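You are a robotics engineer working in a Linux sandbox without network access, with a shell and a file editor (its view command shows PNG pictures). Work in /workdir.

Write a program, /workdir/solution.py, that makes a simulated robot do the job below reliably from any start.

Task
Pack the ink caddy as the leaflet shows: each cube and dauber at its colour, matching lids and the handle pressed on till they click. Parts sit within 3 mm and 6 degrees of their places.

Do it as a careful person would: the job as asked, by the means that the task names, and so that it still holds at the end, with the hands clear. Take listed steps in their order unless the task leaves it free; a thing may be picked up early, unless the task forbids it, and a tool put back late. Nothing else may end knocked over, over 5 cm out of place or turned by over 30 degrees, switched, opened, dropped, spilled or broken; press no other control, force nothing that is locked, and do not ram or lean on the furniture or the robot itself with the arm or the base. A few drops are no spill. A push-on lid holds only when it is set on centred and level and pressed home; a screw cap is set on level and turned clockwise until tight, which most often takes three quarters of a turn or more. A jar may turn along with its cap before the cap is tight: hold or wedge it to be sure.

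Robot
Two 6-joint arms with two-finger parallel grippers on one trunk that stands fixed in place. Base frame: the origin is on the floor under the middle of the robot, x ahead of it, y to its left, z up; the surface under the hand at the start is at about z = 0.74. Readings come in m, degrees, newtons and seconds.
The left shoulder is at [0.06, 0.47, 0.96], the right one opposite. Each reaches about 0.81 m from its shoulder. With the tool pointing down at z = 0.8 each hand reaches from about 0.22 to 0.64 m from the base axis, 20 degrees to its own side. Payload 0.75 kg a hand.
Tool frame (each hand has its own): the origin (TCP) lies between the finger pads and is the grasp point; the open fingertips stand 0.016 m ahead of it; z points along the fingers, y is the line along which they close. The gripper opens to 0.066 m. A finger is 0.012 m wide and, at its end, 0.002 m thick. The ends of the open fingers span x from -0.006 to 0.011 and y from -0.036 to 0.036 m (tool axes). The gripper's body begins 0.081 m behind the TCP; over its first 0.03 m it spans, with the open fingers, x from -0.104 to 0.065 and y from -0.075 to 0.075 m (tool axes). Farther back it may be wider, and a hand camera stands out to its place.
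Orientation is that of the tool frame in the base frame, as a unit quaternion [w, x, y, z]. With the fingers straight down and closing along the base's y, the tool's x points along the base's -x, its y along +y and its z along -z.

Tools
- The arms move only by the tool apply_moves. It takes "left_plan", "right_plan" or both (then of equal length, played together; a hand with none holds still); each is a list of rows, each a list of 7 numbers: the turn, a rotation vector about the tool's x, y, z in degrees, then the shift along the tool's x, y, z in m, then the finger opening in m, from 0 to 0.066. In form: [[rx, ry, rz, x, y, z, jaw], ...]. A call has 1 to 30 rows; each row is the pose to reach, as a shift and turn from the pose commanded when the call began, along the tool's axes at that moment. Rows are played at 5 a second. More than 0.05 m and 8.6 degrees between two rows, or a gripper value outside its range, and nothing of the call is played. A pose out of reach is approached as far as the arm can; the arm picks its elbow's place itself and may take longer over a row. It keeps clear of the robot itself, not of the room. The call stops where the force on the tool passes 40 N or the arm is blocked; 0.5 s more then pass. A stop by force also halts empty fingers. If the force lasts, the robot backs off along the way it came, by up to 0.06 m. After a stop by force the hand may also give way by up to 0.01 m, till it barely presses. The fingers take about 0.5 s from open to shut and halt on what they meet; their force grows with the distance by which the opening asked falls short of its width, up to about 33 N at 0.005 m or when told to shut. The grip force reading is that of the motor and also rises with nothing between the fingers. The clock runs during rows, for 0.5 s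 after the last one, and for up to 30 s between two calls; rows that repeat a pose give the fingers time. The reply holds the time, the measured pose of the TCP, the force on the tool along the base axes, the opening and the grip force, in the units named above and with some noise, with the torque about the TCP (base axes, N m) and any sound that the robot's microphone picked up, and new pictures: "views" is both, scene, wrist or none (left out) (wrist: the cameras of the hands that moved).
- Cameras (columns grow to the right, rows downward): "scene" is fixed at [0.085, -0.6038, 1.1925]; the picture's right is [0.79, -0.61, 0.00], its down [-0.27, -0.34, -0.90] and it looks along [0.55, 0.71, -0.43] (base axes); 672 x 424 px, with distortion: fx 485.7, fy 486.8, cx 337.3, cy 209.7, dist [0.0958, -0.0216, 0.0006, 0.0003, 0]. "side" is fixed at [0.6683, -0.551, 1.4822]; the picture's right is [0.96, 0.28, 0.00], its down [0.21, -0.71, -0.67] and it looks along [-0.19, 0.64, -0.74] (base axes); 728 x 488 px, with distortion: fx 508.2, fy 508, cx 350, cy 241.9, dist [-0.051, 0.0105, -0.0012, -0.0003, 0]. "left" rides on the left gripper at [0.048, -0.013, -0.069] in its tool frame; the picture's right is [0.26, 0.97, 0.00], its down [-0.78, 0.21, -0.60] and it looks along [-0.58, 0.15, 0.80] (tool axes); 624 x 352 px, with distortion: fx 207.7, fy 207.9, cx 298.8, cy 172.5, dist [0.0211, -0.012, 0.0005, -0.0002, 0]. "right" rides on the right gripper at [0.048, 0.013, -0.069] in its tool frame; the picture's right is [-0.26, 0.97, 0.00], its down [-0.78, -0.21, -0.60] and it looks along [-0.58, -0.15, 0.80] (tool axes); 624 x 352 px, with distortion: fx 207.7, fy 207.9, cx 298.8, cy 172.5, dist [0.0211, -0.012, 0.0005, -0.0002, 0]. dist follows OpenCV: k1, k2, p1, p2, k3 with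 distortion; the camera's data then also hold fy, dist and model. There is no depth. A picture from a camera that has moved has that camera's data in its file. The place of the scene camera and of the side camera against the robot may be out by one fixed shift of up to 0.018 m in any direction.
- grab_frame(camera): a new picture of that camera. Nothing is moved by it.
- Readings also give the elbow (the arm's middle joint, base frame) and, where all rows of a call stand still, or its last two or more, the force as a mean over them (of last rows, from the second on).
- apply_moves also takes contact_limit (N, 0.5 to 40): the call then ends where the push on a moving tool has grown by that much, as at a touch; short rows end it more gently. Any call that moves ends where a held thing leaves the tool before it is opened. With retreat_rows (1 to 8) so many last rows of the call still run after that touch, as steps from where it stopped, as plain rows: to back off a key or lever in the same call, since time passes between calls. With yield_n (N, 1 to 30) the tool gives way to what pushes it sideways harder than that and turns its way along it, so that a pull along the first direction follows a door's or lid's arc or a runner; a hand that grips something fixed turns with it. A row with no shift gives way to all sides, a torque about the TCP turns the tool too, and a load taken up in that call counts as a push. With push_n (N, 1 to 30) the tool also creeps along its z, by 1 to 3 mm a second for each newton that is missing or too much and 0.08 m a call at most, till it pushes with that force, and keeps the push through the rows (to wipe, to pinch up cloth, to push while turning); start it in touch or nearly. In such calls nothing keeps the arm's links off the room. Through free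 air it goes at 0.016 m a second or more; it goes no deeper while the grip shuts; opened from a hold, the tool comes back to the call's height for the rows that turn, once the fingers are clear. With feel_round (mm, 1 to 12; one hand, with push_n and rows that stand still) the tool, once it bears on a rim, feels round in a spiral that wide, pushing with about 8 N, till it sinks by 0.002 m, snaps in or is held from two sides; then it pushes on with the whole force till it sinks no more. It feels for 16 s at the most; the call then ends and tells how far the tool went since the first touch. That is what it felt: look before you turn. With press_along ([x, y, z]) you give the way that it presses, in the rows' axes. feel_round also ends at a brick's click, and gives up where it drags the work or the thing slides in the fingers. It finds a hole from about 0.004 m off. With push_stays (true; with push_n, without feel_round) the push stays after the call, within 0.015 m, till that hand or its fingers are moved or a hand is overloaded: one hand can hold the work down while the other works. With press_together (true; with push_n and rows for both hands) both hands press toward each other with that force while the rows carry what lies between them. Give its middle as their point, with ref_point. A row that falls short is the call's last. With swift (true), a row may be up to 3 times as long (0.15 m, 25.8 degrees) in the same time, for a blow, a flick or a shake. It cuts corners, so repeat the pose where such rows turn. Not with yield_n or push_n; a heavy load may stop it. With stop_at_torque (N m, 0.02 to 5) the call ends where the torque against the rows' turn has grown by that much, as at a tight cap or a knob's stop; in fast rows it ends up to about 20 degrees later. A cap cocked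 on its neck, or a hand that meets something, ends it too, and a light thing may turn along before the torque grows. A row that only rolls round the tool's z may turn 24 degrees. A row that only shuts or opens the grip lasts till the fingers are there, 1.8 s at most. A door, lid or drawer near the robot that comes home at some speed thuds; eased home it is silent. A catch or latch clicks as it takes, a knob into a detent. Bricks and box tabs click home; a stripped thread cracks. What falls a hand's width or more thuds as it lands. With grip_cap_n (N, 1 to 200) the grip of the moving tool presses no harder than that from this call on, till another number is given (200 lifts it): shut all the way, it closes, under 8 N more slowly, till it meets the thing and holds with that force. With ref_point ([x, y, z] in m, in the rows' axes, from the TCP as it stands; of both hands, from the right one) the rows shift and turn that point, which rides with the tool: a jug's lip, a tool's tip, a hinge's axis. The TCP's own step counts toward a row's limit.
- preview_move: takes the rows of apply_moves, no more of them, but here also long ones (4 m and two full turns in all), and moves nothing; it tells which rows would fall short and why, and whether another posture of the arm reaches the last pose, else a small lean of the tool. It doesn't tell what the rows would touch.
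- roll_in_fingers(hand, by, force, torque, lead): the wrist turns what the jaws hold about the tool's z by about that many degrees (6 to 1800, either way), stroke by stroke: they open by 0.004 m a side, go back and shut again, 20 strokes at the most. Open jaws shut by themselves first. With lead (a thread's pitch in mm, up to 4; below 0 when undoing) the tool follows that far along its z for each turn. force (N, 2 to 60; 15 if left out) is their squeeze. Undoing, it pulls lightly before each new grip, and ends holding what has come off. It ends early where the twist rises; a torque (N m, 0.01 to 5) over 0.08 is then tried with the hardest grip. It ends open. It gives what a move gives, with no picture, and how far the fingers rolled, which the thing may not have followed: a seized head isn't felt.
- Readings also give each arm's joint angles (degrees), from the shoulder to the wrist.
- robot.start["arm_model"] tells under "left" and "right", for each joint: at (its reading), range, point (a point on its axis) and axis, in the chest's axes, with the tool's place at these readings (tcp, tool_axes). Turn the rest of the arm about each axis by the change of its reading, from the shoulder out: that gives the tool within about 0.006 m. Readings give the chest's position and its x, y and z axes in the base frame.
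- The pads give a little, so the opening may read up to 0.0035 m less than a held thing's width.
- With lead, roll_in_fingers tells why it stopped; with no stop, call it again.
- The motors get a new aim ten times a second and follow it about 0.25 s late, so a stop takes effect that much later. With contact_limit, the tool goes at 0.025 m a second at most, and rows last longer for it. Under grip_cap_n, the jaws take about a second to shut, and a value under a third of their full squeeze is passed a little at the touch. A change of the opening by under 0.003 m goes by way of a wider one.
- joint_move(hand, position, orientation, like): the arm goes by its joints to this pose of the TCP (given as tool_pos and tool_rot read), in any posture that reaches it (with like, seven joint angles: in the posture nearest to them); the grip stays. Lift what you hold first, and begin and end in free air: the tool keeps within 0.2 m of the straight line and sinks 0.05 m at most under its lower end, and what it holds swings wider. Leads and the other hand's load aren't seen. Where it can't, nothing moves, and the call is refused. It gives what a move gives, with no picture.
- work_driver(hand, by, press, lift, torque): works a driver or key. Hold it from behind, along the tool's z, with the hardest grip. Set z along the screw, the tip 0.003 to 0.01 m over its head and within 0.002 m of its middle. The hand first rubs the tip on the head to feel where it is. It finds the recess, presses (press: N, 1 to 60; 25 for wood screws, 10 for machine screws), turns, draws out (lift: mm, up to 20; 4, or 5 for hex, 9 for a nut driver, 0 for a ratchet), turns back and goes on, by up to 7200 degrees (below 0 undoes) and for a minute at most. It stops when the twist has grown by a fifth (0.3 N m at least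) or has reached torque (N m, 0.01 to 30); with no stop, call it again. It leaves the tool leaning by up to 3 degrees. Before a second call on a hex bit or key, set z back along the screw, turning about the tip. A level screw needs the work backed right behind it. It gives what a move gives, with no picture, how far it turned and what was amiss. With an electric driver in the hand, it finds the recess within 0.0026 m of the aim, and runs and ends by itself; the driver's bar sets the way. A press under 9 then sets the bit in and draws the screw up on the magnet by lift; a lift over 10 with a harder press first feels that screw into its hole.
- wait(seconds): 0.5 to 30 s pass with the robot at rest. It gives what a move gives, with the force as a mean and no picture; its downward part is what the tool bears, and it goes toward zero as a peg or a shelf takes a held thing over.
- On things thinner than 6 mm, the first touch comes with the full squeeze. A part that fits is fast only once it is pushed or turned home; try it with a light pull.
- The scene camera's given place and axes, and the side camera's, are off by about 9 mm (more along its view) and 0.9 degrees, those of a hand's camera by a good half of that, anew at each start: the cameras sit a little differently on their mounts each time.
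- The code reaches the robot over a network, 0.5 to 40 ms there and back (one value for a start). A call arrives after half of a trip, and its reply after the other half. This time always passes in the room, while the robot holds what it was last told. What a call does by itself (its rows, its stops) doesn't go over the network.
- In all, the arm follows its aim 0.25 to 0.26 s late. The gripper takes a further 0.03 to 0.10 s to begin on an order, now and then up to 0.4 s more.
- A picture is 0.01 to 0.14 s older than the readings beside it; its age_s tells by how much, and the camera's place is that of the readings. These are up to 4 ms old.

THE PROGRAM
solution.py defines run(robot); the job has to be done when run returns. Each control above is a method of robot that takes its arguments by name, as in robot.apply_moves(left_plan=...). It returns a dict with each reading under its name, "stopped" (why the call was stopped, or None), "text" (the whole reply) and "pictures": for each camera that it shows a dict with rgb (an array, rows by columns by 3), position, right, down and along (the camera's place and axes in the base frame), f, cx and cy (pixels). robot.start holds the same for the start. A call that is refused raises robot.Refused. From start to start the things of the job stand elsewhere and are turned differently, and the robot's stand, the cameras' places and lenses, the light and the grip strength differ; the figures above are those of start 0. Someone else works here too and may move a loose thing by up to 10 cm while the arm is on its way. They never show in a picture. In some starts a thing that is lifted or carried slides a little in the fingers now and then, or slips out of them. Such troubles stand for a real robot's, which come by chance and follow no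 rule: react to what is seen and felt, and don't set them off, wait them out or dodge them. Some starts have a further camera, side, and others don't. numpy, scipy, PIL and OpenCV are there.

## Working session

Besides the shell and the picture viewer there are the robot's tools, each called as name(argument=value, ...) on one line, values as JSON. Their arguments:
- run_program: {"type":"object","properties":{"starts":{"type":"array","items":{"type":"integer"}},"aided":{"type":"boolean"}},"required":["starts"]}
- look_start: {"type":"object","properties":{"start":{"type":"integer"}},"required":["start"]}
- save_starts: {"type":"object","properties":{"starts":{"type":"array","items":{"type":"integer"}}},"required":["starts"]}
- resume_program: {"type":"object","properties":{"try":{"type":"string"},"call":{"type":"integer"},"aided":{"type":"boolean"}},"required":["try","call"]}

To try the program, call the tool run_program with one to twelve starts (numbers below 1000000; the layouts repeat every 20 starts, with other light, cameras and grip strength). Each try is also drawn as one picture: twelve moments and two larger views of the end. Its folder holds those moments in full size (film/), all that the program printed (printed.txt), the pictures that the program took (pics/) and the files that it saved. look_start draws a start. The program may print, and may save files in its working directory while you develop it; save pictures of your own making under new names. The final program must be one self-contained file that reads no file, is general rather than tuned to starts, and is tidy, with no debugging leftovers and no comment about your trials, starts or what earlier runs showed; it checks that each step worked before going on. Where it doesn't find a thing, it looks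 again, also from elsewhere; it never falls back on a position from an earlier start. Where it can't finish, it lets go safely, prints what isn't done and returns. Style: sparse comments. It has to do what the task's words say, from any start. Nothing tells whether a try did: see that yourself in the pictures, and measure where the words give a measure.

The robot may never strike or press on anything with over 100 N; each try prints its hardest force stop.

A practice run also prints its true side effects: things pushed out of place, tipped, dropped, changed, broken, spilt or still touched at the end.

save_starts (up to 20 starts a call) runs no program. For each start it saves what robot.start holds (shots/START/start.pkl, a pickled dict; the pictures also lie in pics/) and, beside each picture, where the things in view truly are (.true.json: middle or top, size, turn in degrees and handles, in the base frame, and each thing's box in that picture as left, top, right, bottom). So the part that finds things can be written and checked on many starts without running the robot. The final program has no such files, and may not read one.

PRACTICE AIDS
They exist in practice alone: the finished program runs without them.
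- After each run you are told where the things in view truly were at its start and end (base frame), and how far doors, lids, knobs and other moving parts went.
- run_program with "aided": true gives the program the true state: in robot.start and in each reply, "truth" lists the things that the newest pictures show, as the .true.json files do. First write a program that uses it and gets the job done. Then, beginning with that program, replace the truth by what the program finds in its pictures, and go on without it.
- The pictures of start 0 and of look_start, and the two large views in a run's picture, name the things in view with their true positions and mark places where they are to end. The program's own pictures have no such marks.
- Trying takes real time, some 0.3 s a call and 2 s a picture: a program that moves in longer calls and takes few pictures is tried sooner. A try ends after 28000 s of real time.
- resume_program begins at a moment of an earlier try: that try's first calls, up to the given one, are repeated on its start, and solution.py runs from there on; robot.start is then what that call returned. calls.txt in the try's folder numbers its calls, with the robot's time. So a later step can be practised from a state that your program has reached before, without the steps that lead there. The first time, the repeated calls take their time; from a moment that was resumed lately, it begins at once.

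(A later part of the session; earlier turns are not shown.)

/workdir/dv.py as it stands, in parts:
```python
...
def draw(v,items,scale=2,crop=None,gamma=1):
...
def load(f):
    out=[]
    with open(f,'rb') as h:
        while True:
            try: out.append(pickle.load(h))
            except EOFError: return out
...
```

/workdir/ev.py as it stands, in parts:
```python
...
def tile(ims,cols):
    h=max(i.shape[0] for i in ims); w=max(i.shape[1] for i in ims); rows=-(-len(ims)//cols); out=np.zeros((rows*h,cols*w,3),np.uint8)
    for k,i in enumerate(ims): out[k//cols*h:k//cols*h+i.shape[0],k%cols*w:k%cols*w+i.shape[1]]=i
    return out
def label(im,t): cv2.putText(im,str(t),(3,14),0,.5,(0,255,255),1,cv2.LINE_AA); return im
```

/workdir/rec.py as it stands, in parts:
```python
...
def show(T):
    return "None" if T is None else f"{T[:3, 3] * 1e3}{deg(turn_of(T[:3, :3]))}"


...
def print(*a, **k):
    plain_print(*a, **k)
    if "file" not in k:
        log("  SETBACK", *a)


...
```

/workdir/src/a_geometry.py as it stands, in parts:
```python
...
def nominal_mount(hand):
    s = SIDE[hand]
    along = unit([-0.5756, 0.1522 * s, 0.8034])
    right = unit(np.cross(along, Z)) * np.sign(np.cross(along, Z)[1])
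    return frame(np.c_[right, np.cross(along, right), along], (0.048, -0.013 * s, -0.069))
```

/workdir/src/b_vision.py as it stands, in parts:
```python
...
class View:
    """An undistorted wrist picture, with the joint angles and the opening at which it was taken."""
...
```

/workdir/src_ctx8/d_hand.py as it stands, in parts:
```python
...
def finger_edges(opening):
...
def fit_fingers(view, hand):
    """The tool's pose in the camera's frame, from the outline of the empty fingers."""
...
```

```bash
cd /workdir && head -110 runs/027_start53/log.txt | cut -c1-230; cat ev.py; cat y4.py; cat z3.py
```

```text
   4    4.8     1   fingers left 0.89
   6    9.2     2   fingers right 0.97
  10   19.4     3     fit sight_caddy 0.93 260 [ 4.4  0.5 -7.4][-1.3  1.1 -0.2]
  13   31.5     3     fit sight_caddy 0.93 274 [2.1 6.  4.7][ 3.9 -1.9  0. ]
  15   35.4     3     fit sight_caddy 0.25 65 [ 6.4 -3.5  6. ][-1.7 -2.5 -0.4]
  15   35.4     5   solve 4 rms [0.1 0.1 0.1 0.1 0.1 0.2] max [0.2 0.1 0.1 0.1 0.1 0.3]
  15   35.4     6   caddy [496.7  50.6 740. ][ -0.   -0.  -94.4] {'name': 'weighted ink caddy', 'centre': [0.494, 0.052, 0.756], 'size': [0.2, 0.164, 0.032], 'yaw': -93.0, 'tilt': 0, 'foot_top_z': [0.74, 0.772]}
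  40   79.6    13   solve 19 rms [0.3 0.3 0.2 1.3 1.4 1. ] max [1.1 0.8 0.5 3.6 5.3 3.7]
  58  153.1    63    red cube [455.8 290.4 759.8] 0
  58  153.1    63    orange cube [539.2 399.7 760.2] 0
  58  153.1    63    yellow cube [414.5 196.  751.6] 0
  58  153.1    63    green cube [551.7 187.  757.6] 18
  58  153.1    63    blue cube [538.9 327.9 760.2] 0
  58  153.1    63    purple cube [430.8 378.7 758. ] 22
  58  153.1    63    red lid [ 524.5 -365.1  752. ] 14
  58  153.1    63    orange lid [ 329.6 -301.2  745.9] 0
  58  153.1    63    yellow lid [ 546.8 -105.8  756. ] 0
  58  153.1    63    green lid [ 420.6 -142.6  751.4] 15
  58  153.1    63    blue lid [ 444.3 -206.1  756.3] 0
  58  153.1    63    purple lid [ 541.9 -267.8  756.5] 0
  58  153.1    63    red dauber [706.4 380.1 764.3] 0
  58  153.1    63    orange dauber [662.9 116.  765.1] 0
  58  153.1    63    yellow dauber [727.  337.7 765.1] 0
  58  153.1    63    green dauber [667.2 268.9 747.9] 90
  58  153.1    63    blue dauber [664.7 473.6 764.5] 0
  58  153.1    63    purple dauber [603.1 307.9 773.1] 0
  58  153.1    63    handle [ 599.5 -220.9  794.5] 0
  58  153.1    63 advance red cube 1 caddy [497.6  50.6]
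  64  163.7    63     settled [ 0.5 -0.6  1.3]
  65  165.8    63     work miss [ 0.8 -0.5 10.1] [-1.6, 0.2, 24.2]
  67  174.0    63     work miss [12.   6.3  6.6] [16.5, -4.9, 6.7]
  71  179.6    64     fit sight_caddy 0.93 265 [ 1.3  4.5 -0.7][-0.  -0.  -4.9]
  73  183.2    64     fit sight_caddy 0.94 238 [-0.5  0.5 -0.6][-0.1  0.2 -0.1]
  76  195.7    64     fit sight_caddy 0.94 253 [-0.7 -0.4 -1. ][ 0.1 -0.3  0. ]
  78  199.5    64     fit sight_caddy 0.95 235 [-0.3  0.1 -0.8][ 0.2 -0.3 -0.1]
  78  199.5    67   solve 23 rms [0.3 0.3 0.2 1.2 1.4 1. ] max [1.  0.8 0.5 3.6 5.6 3.8]
  78  199.5    67   caddy [341.1  22.2 740. ][ -0.   -0.  -92.3] {'name': 'weighted ink caddy', 'centre': [0.338, 0.023, 0.756], 'size': [0.2, 0.164, 0.032], 'yaw': -92.0, 'tilt': 0, 'foot_top_z': [0.74, 0.772]}
  78  199.5    67 advance red cube 2 caddy [341.1  22.2]
  78  199.5    67   move red cube left pitch 7.5 open 46 from [455.8 290.4 759.8] tilt 0 lean 8 PACK lean 7
  81  212.5    67     update  [ 0.6 -0.4 -0.7][-0.1 -0.  -0.1] err [ 5.4 -2.1  0.1] tilt 0/0 []
  83  214.2    68     close 0.91 [ 0.3  0.1 -0.2][-0.  -0.1  0.1] err [ 5.6 -1.9 -0.1] tilt 0/0
  85  217.0    68     work miss [-0.3 -0.5  0.6] [1.8, -0.3, 2.5]
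  86  218.6    68     gripped 0.0318
  89  225.1    69     held 0.61 [ 1.7  0.5 -2.3][0.  3.9 0.2]
  91  228.3    69     settled [ 0.1 -0.4  0.7]
  92  230.1    69     work [-0.8 -1.9  6.8][-4.9 -5.1 -0. ] [-0.7, -0.5, 11.3]
  93  233.3    69     work [-2.2 -1.   5.1][-0.2  0.2  0.1] [-9.1, 8.2, 19.4]
  97  238.2    70     held 0.65 [ 0.2  0.3 -0.2][0.2 0.5 0.3]
 100  242.2    70     settled [ 0.5 -0.1  0.1]
 101  243.9    70     work [-0.4 -1.7  6.8][-4.7 -5.  -0.2] [-3.6, 3.8, 11.9]
 102  247.1    70     work [-2.4 -1.4  5.2][ 0.   0.1 -0.4] [-8.0, 8.6, 17.1]
 106  252.3    71     held 0.59 [ 3.  -0.1  1.2][-0.5  6.9  0.2]
 108  254.1    71     held 0.54 [ 0.3  0.  -0.5][-0.1  3.4  0.2]
 111  258.0    71     settled [ 0.3  0.4 -0.3]
 112  259.8    71     work [ 1.9 -1.7  8.9][-5.1 -5.4 -0.4] [-2.7, 1.0, 12.1]
 113  262.9    71     work [-5.2 -2.6  4.6][-0.2  0.1 -0.2] [-10.0, 7.2, 19.5]
 117  268.2    72     held 0.57 [-0.5 -0.   0.2][-0.1  1.3  0.6]
 121  272.8    72     settled [ 0.4  0.2 -1.6]
 122  274.3    72     work [ 2.3 -2.4  8.3][-5.  -5.1 -0.1] [-4.4, 6.0, 10.8]
 123  277.5    72     work [-3.  -1.6  4.7][ 0.   0.  -0.4] [-8.5, 8.1, 17.1]
 127  282.6    73     held 0.56 [-0.1  0.1  0. ][-0.   0.2 -0.2]
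 129  285.4    73     settled [ 0.1 -0.1  0.4]
 130  287.1    73     work [ 1.5 -3.4  8.6][-5.3 -5.3 -0.6] [-5.0, 3.4, 14.5]
 131  290.3    73     work [-2.8 -3.7  6. ][-0.6 -0.4 -0.3] [-9.3, 6.7, 19.2]
 135  295.5    73     held 0.51 [-0.1 -0.  -0.7][-0.1 -4.2 -0.3]
 139  299.9    73     settled [ 0.7  0.  -1.7]
 140  301.5    73     work [ 1.7 -0.9  8.1][-4.9 -5.1 -0.3] [0.2, -0.5, 11.4]
 141  304.6    73     work [-4.3 -0.8  4.8][ 0.2  0.3 -0.1] [-10.6, 9.1, 18.1]
 143  307.3    74   SETBACK red cube, it doesn't go in
 147  316.9    77     held 0.57 [ 1.2 -0.2  1.8][-0.1 -0.9 -0.3]
 149  320.8    77     work miss [ 2.6 -1.8  3.5] [-5.2, 3.9, 14.8]
 152  324.8    77 advance red cube 3 caddy [341.   23.9]
 152  324.8    77   move red cube left pitch 7.5 open 46 from [340. 300. 750.] tilt 0 lean 7 PACK lean 7
 154  327.1    77     update  [ 8.4  1.9 -0.3][-0.   0.1 -0.7] err [ 6.2 -1.5 -0.3] tilt 0/0 ['red cube moved 9']
 156  328.8    77     close 0.89 [-0.6  0.3  0.1][-0.   0.   0.2] err [ 5.8 -1.  -0.1] tilt 0/0
 158  331.6    77     work miss [-0.9  1.4 -1.2] [0.0, -0.7, 2.5]
 159  332.8    77     gripped 0.0319
 162  339.2    78     held 0.56 [-1.6  0.4  1.9][-0.4 -2.2  0.9]
 165  343.2    78     settled [0.4 0.3 0.6]
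 166  344.9    79     work [ 2.3 -0.5  5.8][-4.8 -4.9  0.1] [1.5, -1.8, 16.3]
 167  348.1    79     work [0.6 1.4 4.2][ 0.1 -0.1  0.2] [-5.9, 7.2, 16.9]
 171  353.5    80     held 0.58 [ 0.3  0.3 -0.7][ 0.  -2.5  0.1]
 175  358.6    80     settled [ 0.6  1.2 -0.1]
 176  360.4    80     work [ 1.6 -1.8  5.9][-4.7 -5.1 -0. ] [-6.3, 7.4, 10.0]
 177  363.6    80     work [ 0.2 -1.3  3.9][-0.1 -0.1 -0.1] [-6.3, 6.4, 15.9]
 181  368.7    81     held 0.61 [ 0.3 -0.1 -0.5][-0.  -1.1 -0.1]
 185  373.9    81     settled [ 0.6 -0.5  2.2]
 186  375.8    81     work [ 1.5 -1.4  6.2][-4.9 -4.8  0.2] [-1.6, 1.2, 12.8]
 187  379.0    81     work [-0.6 -1.   4.2][-0.3 -0.2 -0.2] [-6.5, 6.8, 15.4]
 191  384.0    82     held 0.55 [ 0.8 -0.  -2.1][ 0.1 -2.1 -0.1]
 195  389.2    83     settled [ 0.7 -0.2 -0. ]
 196  390.9    83     work [ 2.  -1.2  8.4][-5.  -5.1  0.1] [1.7, 0.2, 15.9]
 197  394.1    83     work [ 0.7 -1.   6.6][-0.3 -0.   0.2] [-6.9, 7.0, 17.4]
 201  399.1    84     held 0.52 [ 0.5 -0.1 -1.5][-0.  -2.3 -0. ]
 203  402.2    84     settled [-0.1  0.1 -1.6]
 204  403.8    84     work [ 1.6 -1.5  9.6][-5.1 -5.  -0.2] [-3.0, 2.1, 15.2]
 208  408.9    84     fit follow_caddy 0.75 62 [-0.2 -0.   0.1][-0.3  0.1 -0. ]
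 208  408.9    85     held 0.60 [ 1.3 -0.1 -4.1][ 0.  -0.2  0.4]
 209  411.4    85     settled [-0.3 -0.2  1.1]
 210  413.3    85     work [ 2.3 -2.  11.6][-5.2 -5.4 -0.3] [-2.1, 0.8, 18.3]
 212  415.9    85   SETBACK red cube, it doesn't go in
 216  425.3    88     held 0.58 [2.9 0.1 2.2][ 0.1  8.9 -0.3]
 218  429.8    88     work miss [ 0.2 -0.6  4.2] [-1.3, 1.4, 22.3]
 221  433.8    88 advance red cube 4 caddy [339.4  23.7]
 221  433.8    88   move red cube left pitch 7.5 open 46 from [340. 300. 750.] tilt 0 lean 7 PACK lean 7
 223  435.7    88     update  [ 3.8  1.9 -0.1][-0.   0.  -0.2] err [ 6.3 -1.3 -0.1] tilt 0/0 []
 225  437.5    89     close 0.90 [-0.4  0.1 -0.3][-0.  -0.  -0.1] err [ 6.  -1.  -0.3] tilt 0/0
 227  440.3    89     work miss [-1.3  0.7 -1. ] [0.0, -0.2, 2.2]
 228  441.9    89     gripped 0.0316
 231  448.4    90     held 0.63 [-0.6  0.6  1.3][ 0.2 -1.5  0.7]
# offline loader: Run("022_start20").view(call) -> View, .scene(call) -> Scene as it was
from dv import *
from PIL import Image
import os
class Run:
    def __init__(s,folder):
        s.folder=f'/workdir/runs/{folder}'; s.events=load(s.folder+'/events.pkl')
        s.looks={e['call']:e for e in s.events if e['kind']=='look'}
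        grabs=[int(l.split()[0]) for l in open(s.folder+'/calls.txt') if 'grab_frame' in l]
        pics=sorted((f for f in glob.glob(s.folder+'/pics/*.png') if not os.path.basename(f).startswith('000')),key=lambda f:int(os.path.basename(f).split('_')[0]))
        s.pics={c:f[:-4] for c,f in zip(grabs[::-1],pics[::-1])}
    def cal(s,e):
        c=Calibration(); c.__dict__.update(e['state']['cal']); return c
    def view(s,call,cal=None):
        e=s.looks[call]; base=s.pics[call]; assert base.endswith(e['hand'])
        j=json.load(open(base+'.json')); j['rgb']=np.array(Image.open(base+'.png').convert('RGB'))
        v=View(j,e['hand'],e['q'],e['opening']); c=cal or s.cal(e); c.place(v); hide_fingers(v,c.mounts[v.hand]); v.call=call; return v
    def scene(s,call):
        st=next(e for e in s.events if e['call']>=call)['state']; sc=Scene(); sc.caddy,sc.leaflet=st['caddy'],st['leaflet']
        for h in SIDE: sc.mats[h].pose=st['mats'][h]
        for p,d in zip(sc.parts,st['parts']): p.__dict__.update(d)
        for p in sc.parts:
            if p.marking is None and p.place is not None: p.marking=CADDY_BOXES[0] if p is sc.handle else block(17,38,20,39,p.place[0,3]*1e3,41*np.sign(p.place[1,3]))
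        return sc
    def truth(s,call): return s.looks[call]['truth']
def part_of(sc,name): return next(p for p in sc.parts if str(p)==name)
def tile(ims,cols):
    h=max(i.shape[0] for i in ims); w=max(i.shape[1] for i in ims); rows=-(-len(ims)//cols); out=np.zeros((rows*h,cols*w,3),np.uint8)
    for k,i in enumerate(ims): out[k//cols*h:k//cols*h+i.shape[0],k%cols*w:k%cols*w+i.shape[1]]=i
    return out
def label(im,t): cv2.putText(im,str(t),(3,14),0,.5,(0,255,255),1,cv2.LINE_AA); return im
from ev import *
# y4.py folder part calls... : crops around the part's true place, with the model at its believed pose
r=Run(sys.argv[1]); name=sys.argv[2]; ims=[]
for c in map(int,sys.argv[3:]):
    v=r.view(c); e=r.looks[c]; sc=r.scene(c+1); p=part_of(sc,name); a=e['state']['arms'][e['hand']]
    T=v.tool@a['hold'] if a['load']==name else p.pose if p.pose is not None else part_of(r.scene(c),name).pose
    t=e['truth'].get(name); at=np.array(t['centre']) if t else apply(T,p.height/2*Z)
    x,y=np.clip(v.project(np.array([at]))[0],(70,70),(554,282))
    ims.append(label(draw(v,[(p.edges,T)] if T is not None else [],3,(y-70,y+70,x-70,x+70),.7),f"{c} {e['by']} {t and t['tilt']}"))
cv2.imwrite('v/a.png',tile(ims,3))
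from ev import *
# z3.py folder calls... : whole views with the believed parts
r=Run(sys.argv[1]); ims=[]
for c in map(int,sys.argv[2:]):
    v=r.view(c); sc=r.scene(c)
    if os.environ.get('FOLLOW'): sc.follow_caddy(v)
    ims.append(label(draw(v,[(p.edges,p.pose) for p in sc.parts if p.pose is not None and not os.environ.get('RAW')],1.5,None,.8),f"{c} {r.looks[c]['by']}"))
cv2.imwrite('v/a.png',tile(ims,2))
```

```bash
cd /workdir && export OMP_NUM_THREADS=1; for s in 22 29 30 34 47 51 55 56 58 41; do echo $s $(grep -E "held|advance" runs/027_start$s/log.txt | awk '/advance/{c=($6=="cube")} /held/{if(c)printf "%s ",$5}'); done; for s in 20 22 29 30 34; do echo 026 $s $(grep -E "held|advance" runs/026_start$s/log.txt | awk '/advance/{c=($6=="cube")} /held/{if(c)printf "%s ",$5}'); done; python y4.py 027_start39 "red cube" 104 111 172 182 220 235; cp v/a.png v/b.png;  python y4.py 027_start53 "red cube" 89 97 106 162 171 231
```

```text
22 0.90 0.71 0.71 0.76 0.51 0.66 0.77
29 0.91 0.75 0.74 0.73 0.53 0.66 0.55
30 0.71 0.71 0.79 0.68 0.70 0.73 0.58
34 0.79 0.78 0.76 0.69 0.78 0.75
47 0.77 0.73 0.78 0.71 0.79 0.70
51 0.76 0.73 0.81 0.71 0.76 0.66
55 0.80 0.77 0.75 0.69 0.77 0.68
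56 0.79 0.75 0.80 0.65 0.79 0.59
58 0.81 0.84 0.72 0.61 0.67 0.47
41 0.77 0.77 0.80 0.78 0.65 0.71 0.77
026 20 0.85 0.80 0.80 0.58 0.77 0.73
026 22 0.92 0.66 0.70 0.72 0.53 0.71 0.71
026 29 0.89 0.74 0.76 0.66 0.53 0.74 0.60
026 30 0.78 0.68 0.74 0.77 0.75 0.75 0.76 0.66 0.79 0.65
026 34 0.77 0.83 0.74 0.68 0.75 0.71
```

View /workdir/v/b.png

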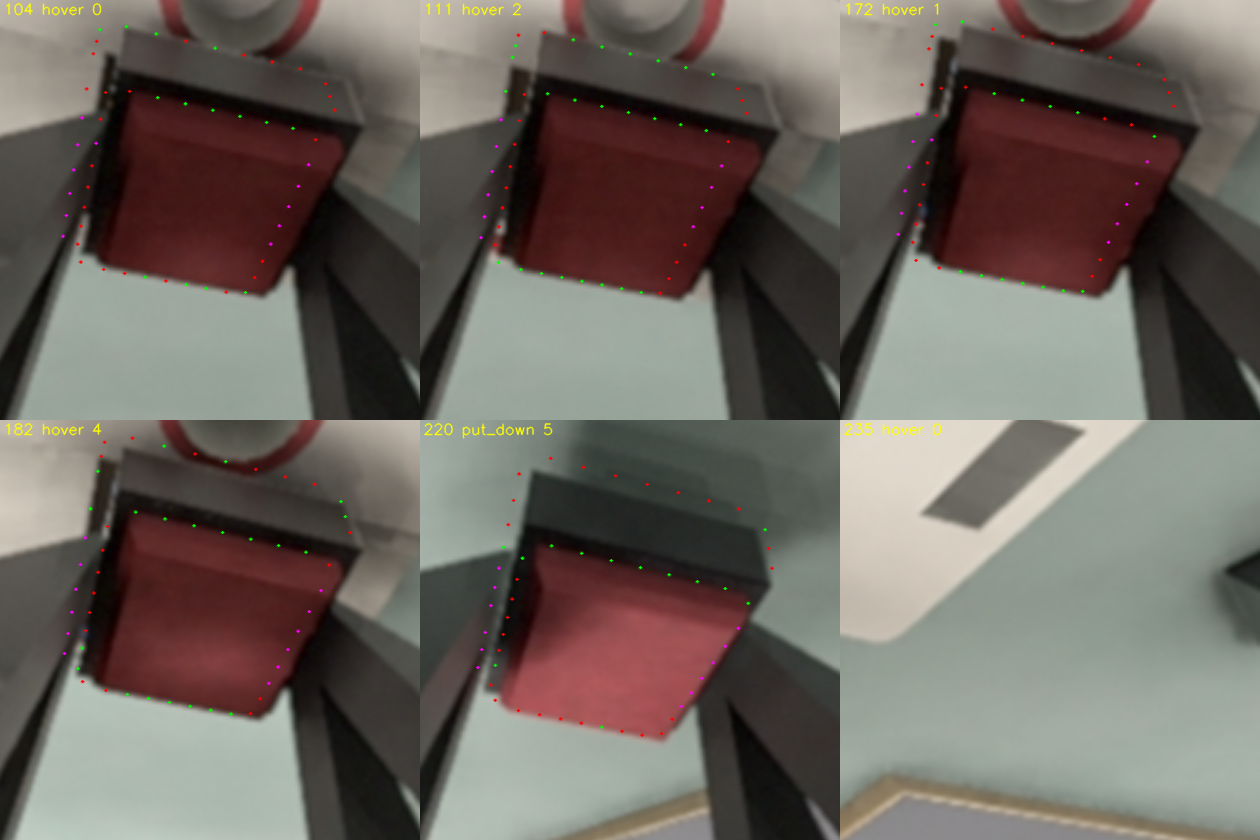

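View /workdir/v/a.png

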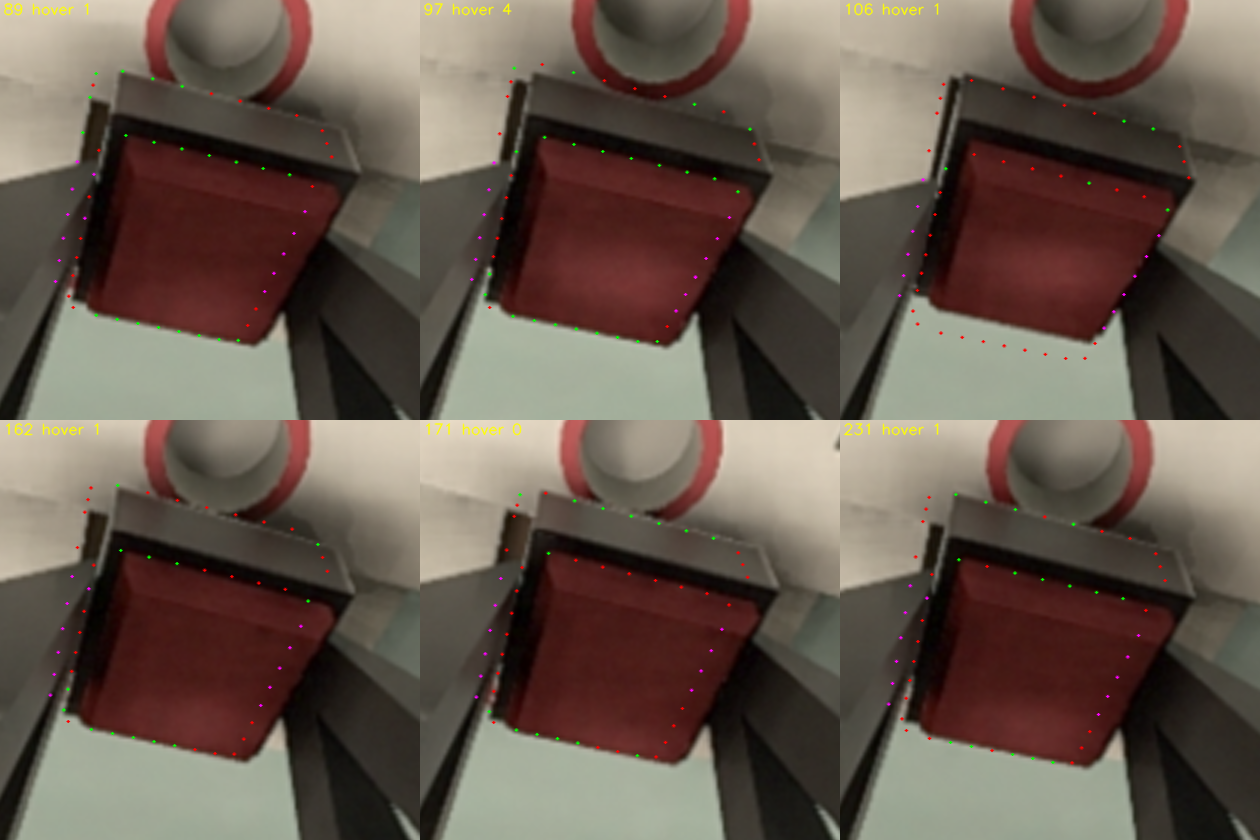

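```bash
cd /workdir && export OMP_NUM_THREADS=1; cat dv.py; cat src/b_vision.py; grep -h fingers runs/02[4-7]_*/log.txt | awk '{printf "%s:%s ",$5,$6}'; ls runs/027_start39/pics | head -8
```

```text
import glob,pickle,time,sys,json
exec(''.join(open(f).read() for f in sorted(glob.glob('/workdir/src/*.py'))))
from mont import mont
from lg import groups
np.set_printoptions(precision=2,suppress=True,linewidth=170)
def toolpose(r,h):
    w,x,y,z=r[h+'_tool_rot']; return frame(Rotation.from_quat([x,y,z,w]).as_matrix(),r[h+'_tool_pos'])
def mkview(h,pic,r):
    T=toolpose(r,h); v=View(pic,h,inverse(h,T),r[h+'_width']); v.tool=T; v.pose=T@nominal_mount(h); v.hand=h; return v
def darkmask(v):
    d=(v.rgb.max(2)<62).astype(np.uint8); d=cv2.morphologyEx(d,cv2.MORPH_OPEN,np.ones((5,5)))
    n,l=cv2.connectedComponents(d); m=np.isin(l,[k for k in np.unique(l[-3:]) if k]); v.free*=1-cv2.dilate(m.astype(np.uint8),np.ones((7,7)))
def draw(v,items,scale=2,crop=None,gamma=1):
    im=cv2.resize((255*(np.clip(v.rgb,0,255)/255)**gamma).astype(np.uint8)[:,:,::-1],None,fx=scale,fy=scale,interpolation=cv2.INTER_CUBIC)
    for model,T in items:
        e=model(apply(inv(T),v.pose[:3,3]))
        if not len(e): continue
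        seen,n,found,st=match_edges(v,inv(v.pose)@T,e,2); at=v.project(apply(T,e[:,:3]))
        for p,s,f,k in zip(at,seen,found,st):
            c=(255,0,255) if not s else (0,255,0) if k>0 and norm(f-p)<.8 else (0,0,255)
            if abs(p).max()<2000: cv2.circle(im,tuple((((p+.5)*scale-.5)*16).astype(int)),16,c,-1,cv2.LINE_AA,4)
    if crop is not None: im=im[max(0,int(crop[0]*scale)):int(crop[1]*scale),max(0,int(crop[2]*scale)):int(crop[3]*scale)]
    return im.copy()
def calibrate(fingers,groups_,verbose=True):
    C=Calibration()
    for g in fingers: C.add_fingers(g[0],fit_fingers(mkview(*g),g[0]))
    for grp in groups_:
      cad=None
      for g in grp:
        v=mkview(*g); C.place(v); hide_fingers(v,C.mounts[v.hand]); t=time.time()
        f=Fit(None) if cad is None else fit_pose([v],caddy_edges,cad,spread(3,10),(10,8,6,4,3,2,2))
        if f.share<.7:
            f=seek_caddy(v)
            if cad is not None and abs(wrap(yaw_of(f.pose)-yaw_of(cad)))>1.5: f=fit_pose([v],caddy_edges,f.pose@frame(rz(np.pi)),spread(4,15),(2,2))
        if f.share<.7 or f.count<50: print('skip',f.share); continue
        if cad is None: C.add_place(f.pose)
        else:
            if verbose: print(v.hand,'pred err',twist_of(inv(cad)@f.pose)*[57,57,57,1e3,1e3,1e3],round(f.share,2),round(f.count),end=' ')
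        cad=C.add_sighting(v,f)
        if verbose: print(cad[:2,3]*1e3,deg(C.offsets[v.hand]),round(time.time()-t,2))
    return C,cad
def loadview(f):
    d,Ts=pickle.load(open(f,'rb')); v=View.__new__(View); v.__dict__.update(d); return v,Ts
def load(f):
    out=[]
    with open(f,'rb') as h:
        while True:
            try: out.append(pickle.load(h))
            except EOFError: return out
def show(T): return f"{T[:3,3]*1e3} {deg(turn_of(T[:3,:3]))}"
def around(v,p,r=45):
    x,y=v.project(np.array([p]))[0]; return (y-r,y+r,x-r,x+r)
# ---------------------------------------------------------------- pictures and edge fitting

DARK = -np.ones(3) / np.sqrt(3)
HUES = {"red": (-5, 12, 0.36), "orange": (22, 6, 0.56), "yellow": (48, 10, 0.45),
        "green": (114, 24, 0.25), "blue": (217, 14, 0.35), "purple": (265, 18, 0.3)}

# ranges of hue, saturation and brightness, relative to the caddy's white
SHADES = {"walnut": (2, 36, 0.22, 0.8, 0.03, 0.75), "wood": (17, 52, 0.22, 0.63, 0.08, 9), "black": (-360, 360, -1, 2, -1, 0.38), "white": (-360, 360, -1, 0.16, 0.4, 9),
          "paper": (-360, 360, -1, 0.1, 0.5, 9), "table": (148, 202, 0.07, 0.3, 0.2, 9), "felt": (205, 260, 0.04, 0.25, 0.2, 0.75)}
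SHADES.update({name: (hue - by, hue + by, least, 2, 0.12, 9) for name, (hue, by, least) in HUES.items()})
SHADES.update({"pale " + name: (hue - by, hue + by + 5, 0.4 * least + 0.1, 2, 0.12, 9) for name, (hue, by, least) in HUES.items()})
GLARING = {"pale orange", "pale yellow"}


def sample(image, pixels):
    grid = np.asarray(pixels, np.float32)
    values = cv2.remap(image, grid.reshape(len(grid), -1, 2), None, cv2.INTER_LINEAR)
    return values.reshape(*grid.shape[:-1], *image.shape[2:])


class View:
    """An undistorted wrist picture, with the joint angles and the opening at which it was taken."""

    def __init__(self, picture, hand, q, opening):
        self.hand, self.q, self.opening = hand, q, opening
        self.focal = np.array([picture["f"], picture.get("fy", picture["f"])])
        self.middle = np.array([picture["cx"], picture["cy"]])
        rgb = cv2.GaussianBlur(np.float32(picture["rgb"]), (0, 0), 0.55)
        lens = np.array([[self.focal[0], 0, self.middle[0]], [0, self.focal[1], self.middle[1]], [0, 0, 1]])
        grid, _ = cv2.initUndistortRectifyMap(lens, np.float64(picture.get("dist", np.zeros(5))), None, lens, rgb.shape[1::-1], cv2.CV_32FC2)
        self.rgb = np.maximum(cv2.remap(rgb, grid, None, cv2.INTER_CUBIC, borderMode=cv2.BORDER_REPLICATE), 0)
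        self.free = 255 * np.uint8(((grid > 1) & (grid < np.array(rgb.shape[1::-1]) - 2)).all(2))
        self.pose = self.tool = self.white = None
        self.shades = {}

    def pixels(self, points):
        """Projects points given in the camera's frame."""
        return points[..., :2] / np.maximum(points[..., 2:], MM) * self.focal + self.middle

    def project(self, points):
        return self.pixels((points - self.pose[:3, 3]) @ self.pose[:3, :3])

    def on_plane(self, pixel, heights):
        ray = self.pose[:3, :3] @ np.r_[(pixel - self.middle) / self.focal, 1]
        return self.pose[:3, 3] + np.multiply.outer((heights - self.pose[2, 3]) / min(ray[2], -0.02), ray)

    def usable(self, pixels):
        return sample(self.free, pixels) > 252

    def shows(self, points):
        return self.usable(self.project(np.atleast_2d(points)))

    def shade(self, name):
        """How well each pixel has this colour, from 0 to 255. An overexposed channel counts as the brightest."""
        if name not in self.shades:
            balanced = self.rgb / np.float32(self.white)
            balanced = np.where(self.rgb > 251, largest(balanced)[..., None], balanced)
            hue, saturation, value = cv2.split(cv2.cvtColor(balanced, cv2.COLOR_RGB2HSV))
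            hue[hue > 310] -= 360
            limits, degree = list(SHADES[name]), 255.0
            if name in GLARING:
                glare = self.rgb[..., 0] > 249
                limits[:3] = limits[0] + 5 * glare, limits[1] + 15 * glare, limits[2] - 0.1 * glare
            for level, low, high, soft in zip((hue, saturation, value), limits[::2], limits[1::2], (4, 0.08, 0.1)):
                degree = degree * np.clip(0.5 + np.minimum(level - low, high - level) / soft, 0, 1)
            self.shades[name] = np.uint8(degree)
        return self.shades[name]

    def has(self, name, pixels):
        return sample(self.shade(name), pixels) / 255

    def patches(self, name, tile):
        """Middle and area of each patch of this colour, cut into tiles of so many pixels."""
        mask = np.uint8(self.shade(name) & self.free > 127)
        mask = cv2.morphologyEx(cv2.morphologyEx(mask, cv2.MORPH_CLOSE, np.ones((5, 5))), cv2.MORPH_OPEN, np.ones((3, 3)))
        mask[::tile] = mask[:, ::tile] = 0
        _, _, stats, middles = cv2.connectedComponentsWithStats(mask)
        return list(zip(middles[1:], stats[1:, cv2.CC_STAT_AREA]))


def table_grid(cell):
    return np.meshgrid(np.arange(0.12, 0.9, cell), np.arange(-0.6, 0.7, cell))


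def match_pattern(image, cell, pattern, size, yaws):
    """The best place of a pattern in a picture of the table from above, for each yaw; the best of these first."""
    x, y = table_grid(cell)
    a, b = np.meshgrid(*[np.arange(-size, size + 1) * cell] * 2)
    matches = []
    for yaw in rad(yaws):
        kernel = pattern(a * np.cos(yaw) + b * np.sin(yaw), b * np.cos(yaw) - a * np.sin(yaw))
        score = cv2.filter2D(np.float32(image), -1, np.float32(kernel), borderType=cv2.BORDER_CONSTANT)
        best = np.unravel_index(score.argmax(), score.shape)
        matches.append((score[best], flat(x[best], y[best], yaw)))
    return [pose for _, pose in sorted(matches, key=lambda match: -match[0])]


def edge_rows(points, along, inward, contrast):
    """Edge samples: place, direction, the way to the inner side, and the colour step going in."""
    return np.concatenate(np.broadcast_arrays(*map(np.atleast_2d, (points, along, inward, contrast))), 1).astype(float)


def edges_at(T, edges):
    return edge_rows(apply(T, edges[:, :3]), edges[:, 3:6] @ T[:3, :3].T, edges[:, 6:9] @ T[:3, :3].T, edges[:, 9:])


def line_edge(a, b, inward, contrast, count):
    a, b = np.asarray(a, float), np.asarray(b, float)
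    return edge_rows(a + (b - a) * ((np.arange(count) + 0.8) / (count + 0.6))[:, None], unit(b - a), inward, contrast)


def circle_edge(centre, radius, contrast, count=16):
    a = np.arange(count) * 2 * np.pi / count
    out = np.c_[np.cos(a), np.sin(a), 0 * a]
    return edge_rows(centre + radius * out, np.cross(Z, out), -out, contrast)


def square_edges(centre, half_x, half_y, contrast, count):
    corners = centre + np.array([[1, 1, 0], [-1, 1, 0], [-1, -1, 0], [1, -1, 0]]) * [half_x, half_y, 0]
    return np.vstack([line_edge(a, b, unit(centre - (a + b) / 2), contrast, count)
                      for a, b in zip(corners, np.roll(corners, -1, 0))])


def match_edges(view, T, edges, reach):
    """Seeks each edge across its line. Gives which are in view, their normals, the place found and its strength."""
    points = apply(T, edges[:, :3])
    at = view.pixels(points)
    along = view.pixels(points + 1e-4 * edges[:, 3:6] @ T[:3, :3].T) - at
    inward = view.pixels(points + 1e-4 * edges[:, 6:9] @ T[:3, :3].T) - at
    normal = unit(along[:, ::-1] * [-1, 1])
    normal *= np.where((normal * inward).sum(1) < 0, -1, 1)[:, None]
    steps = np.arange(-reach - 1, reach + 1.1, 0.5)
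    track = at[:, None] + normal[:, None] * steps[:, None]
    colours = sample(view.rgb, track)
    outer, inner = colours[:, :3].mean(1) + 20, colours[:, -3:].mean((1, 2))
    gain = np.clip(110 / (inner + 10), 1, 3)[:, None] * outer.mean(1, keepdims=True) / outer
    level = (colours * (gain * edges[:, 9:])[:, None]).sum(2)
    free = view.usable(track)
    slope = level[:, 2:] - level[:, :-2]
    before, here, after = slope[:, :-2], slope[:, 1:-1], slope[:, 2:]
    peaks = (here >= before) & (here >= after) & (here > 2.5) & free[:, :-4] & free[:, 4:]
    merit = peaks * np.sqrt(np.maximum(here, 0)) * np.exp(-0.5 * (steps[2:-2] / (0.7 * reach)) ** 2)
    pick = np.arange(len(edges)), merit.argmax(1)
    a, b, c = before[pick], here[pick], after[pick]
    offset = steps[2:-2][pick[1]] + 0.25 * (a - c) / np.minimum(a - 2 * b + c, -1e-6)
    seen = free[:, len(steps) // 2] & (points[:, 2] > 0.015)
    return seen, normal, at + normal * offset[:, None], np.where(peaks[pick] & seen, b, 0)


class Fit:
    """A fitted pose, with the share and number of the model's visible edge samples that lie on real edges."""

    def __init__(self, pose, share=0.0, count=0.0, information=None, hidden=0.0):
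        self.pose, self.share, self.count, self.information, self.hidden = pose, share, count, information, hidden


def fit_pose(views, model, pose, sigma, reaches=(6, 4, 3, 2, 2), others=(), prior=None):
    """Refines a pose on the views. The model gives its edge samples for an eye in its own frame."""
    prior = inv(pose if prior is None else prior)
    fit = Fit(pose)
    for reach in reaches:
        rows, misses, strengths, visible, hidden = [], [], [], 0, 0
        for view in views:
            eye = view.pose[:3, 3]
            edges = model(apply(inv(pose), eye))
            for box in others:
                behind = box.hides(apply(pose, edges[:, :3]), eye, MM)
                edges, hidden = edges[~behind], hidden + behind.sum()
            if not len(edges):
                continue
            T = inv(view.pose) @ pose
            seen, normal, found, strength = match_edges(view, T, edges, reach)
            visible += seen.sum()
            use = strength > 0
            points, normal = edges[use, :3], normal[use]
            local = apply(T, points)
            at = view.pixels(local)
            by_shift = np.stack([((view.pixels(local + 1e-5 * T[:3, k]) - at) * normal).sum(1) for k in range(3)], 1) / 1e-5
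            rows.append(np.c_[np.cross(points, by_shift), by_shift])
            misses.append(((found[use] - at) * normal).sum(1))
            strengths.append(np.minimum(strength[use] / 10, 1))
        if sum(map(len, misses)) < 8:
            return Fit(pose)
        J, miss, strength = np.vstack(rows), np.concatenate(misses), np.concatenate(strengths)
        off, step = twist_of(prior @ pose), np.zeros(6)
        for scale in np.array([0.5, 0.3, 0.2, 0.2]) * reach:
            weight = strength / (1 + ((miss - J @ step) / scale) ** 2) ** 2 / (0.4 * reach) ** 2
            information = J.T @ (J * weight[:, None])
            step = np.linalg.solve(information + np.diag(sigma ** -2.0), J.T @ (weight * miss) - off / sigma ** 2)
        pose = pose @ twist(step)
        count = (strength * np.exp(-0.5 * ((miss - J @ step) / 0.7) ** 2)).sum()
        fit = Fit(pose, count / visible, count, information, hidden / (hidden + visible))
    return fit


left:0.96 right:0.94 left:0.96 right:0.95 red:dauber, left:0.95 right:0.97 orange:dauber, orange:dauber, orange:dauber, orange:dauber, left:0.95 right:0.97 left:0.96 right:0.97 left:0.96 right:0.98 left:0.91 right:0.96 left:0.93 right:0.97 left:0.96 right:0.94 left:0.93 right:0.98 left:0.93 right:0.97 left:0.96 right:0.98 left:0.94 right:0.98 left:0.95 right:0.97 left:0.95 right:0.95 yellow:lid, green:dauber, left:0.95 right:0.96 left:0.96 right:0.96 left:0.94 right:0.97 left:0.96 right:0.97 left:0.88 right:0.97 left:0.96 right:0.94 left:0.96 right:0.97 orange:dauber, orange:dauber, orange:dauber, left:0.92 right:0.97 left:0.95 right:0.97 left:0.93 right:0.98 left:0.96 right:0.98 left:0.95 right:0.98 left:0.95 right:0.97 left:0.95 right:0.96 yellow:dauber, left:0.94 right:0.98 left:0.96 right:0.97 yellow:lid, left:0.95 right:0.97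 green:lid, left:0.95 right:0.97 left:0.94 right:0.98 left:0.96 right:0.96 left:0.96 right:0.97 left:0.89 right:0.96 green:cube, green:cube, left:0.95 right:0.97 left:0.95 right:0.98 left:0.95 right:0.97 left:0.89 right:0.97 green:cube, left:0.93 right:0.95 left:0.92 right:0.98 left:0.94 right:0.97 000_left.json
000_left.png
000_right.json
000_right.png
000_scene.json
000_scene.png
000_side.json
000_side.png
```

```bash
cd /workdir && export OMP_NUM_THREADS=1; cat > b1.py <<'E'
from ev import *
# finger fits of several runs
def first_pics(folder):
    pics=sorted((f for f in glob.glob(f'/workdir/runs/{folder}/pics/*.png') if not os.path.basename(f).startswith('000')),key=lambda f:int(os.path.basename(f).split('_')[0]))
    out={}
    for f in pics:
        h=f[:-4].split('_')[-1]
        if h not in out: out[h]=f[:-4]
        if len(out)==2: break
    return out
def fview(base,h,opening=0.066):
    j=json.load(open(base+'.json')); j['rgb']=np.array(Image.open(base+'.png').convert('RGB'))
    return View(j,h,None,opening)
if __name__=='__main__':
    ims=[]
    for folder in sys.argv[1:]:
        v=fview(first_pics(folder)['left'],'left'); f=fit_fingers(v,'left')
        print(folder,round(f.share,2),show(nominal_mount('left')@f.pose))
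        e=finger_edges(v.opening)
        ims.append(label(draw(v,[(lambda eye:e,f.pose)],2,(140,352,60,624),.6),folder))
    cv2.imwrite('v/a.png',tile(ims,1))
E
python b1.py 027_start39 027_start53 027_start22; grep -l "fingers left 0.88" runs/*/log.txt
```

```text
027_start39 0.89 [ 1.63  1.36 -1.4 ] [-0.11  0.18 -1.52]
027_start53 0.89 [ 2.46  2.7  -2.75] [-0.35 -0.1  -0.9 ]
027_start22 0.94 [3.77 1.24 1.9 ] [ 0.25 -0.2   0.23]
runs/025_start39/log.txt
```

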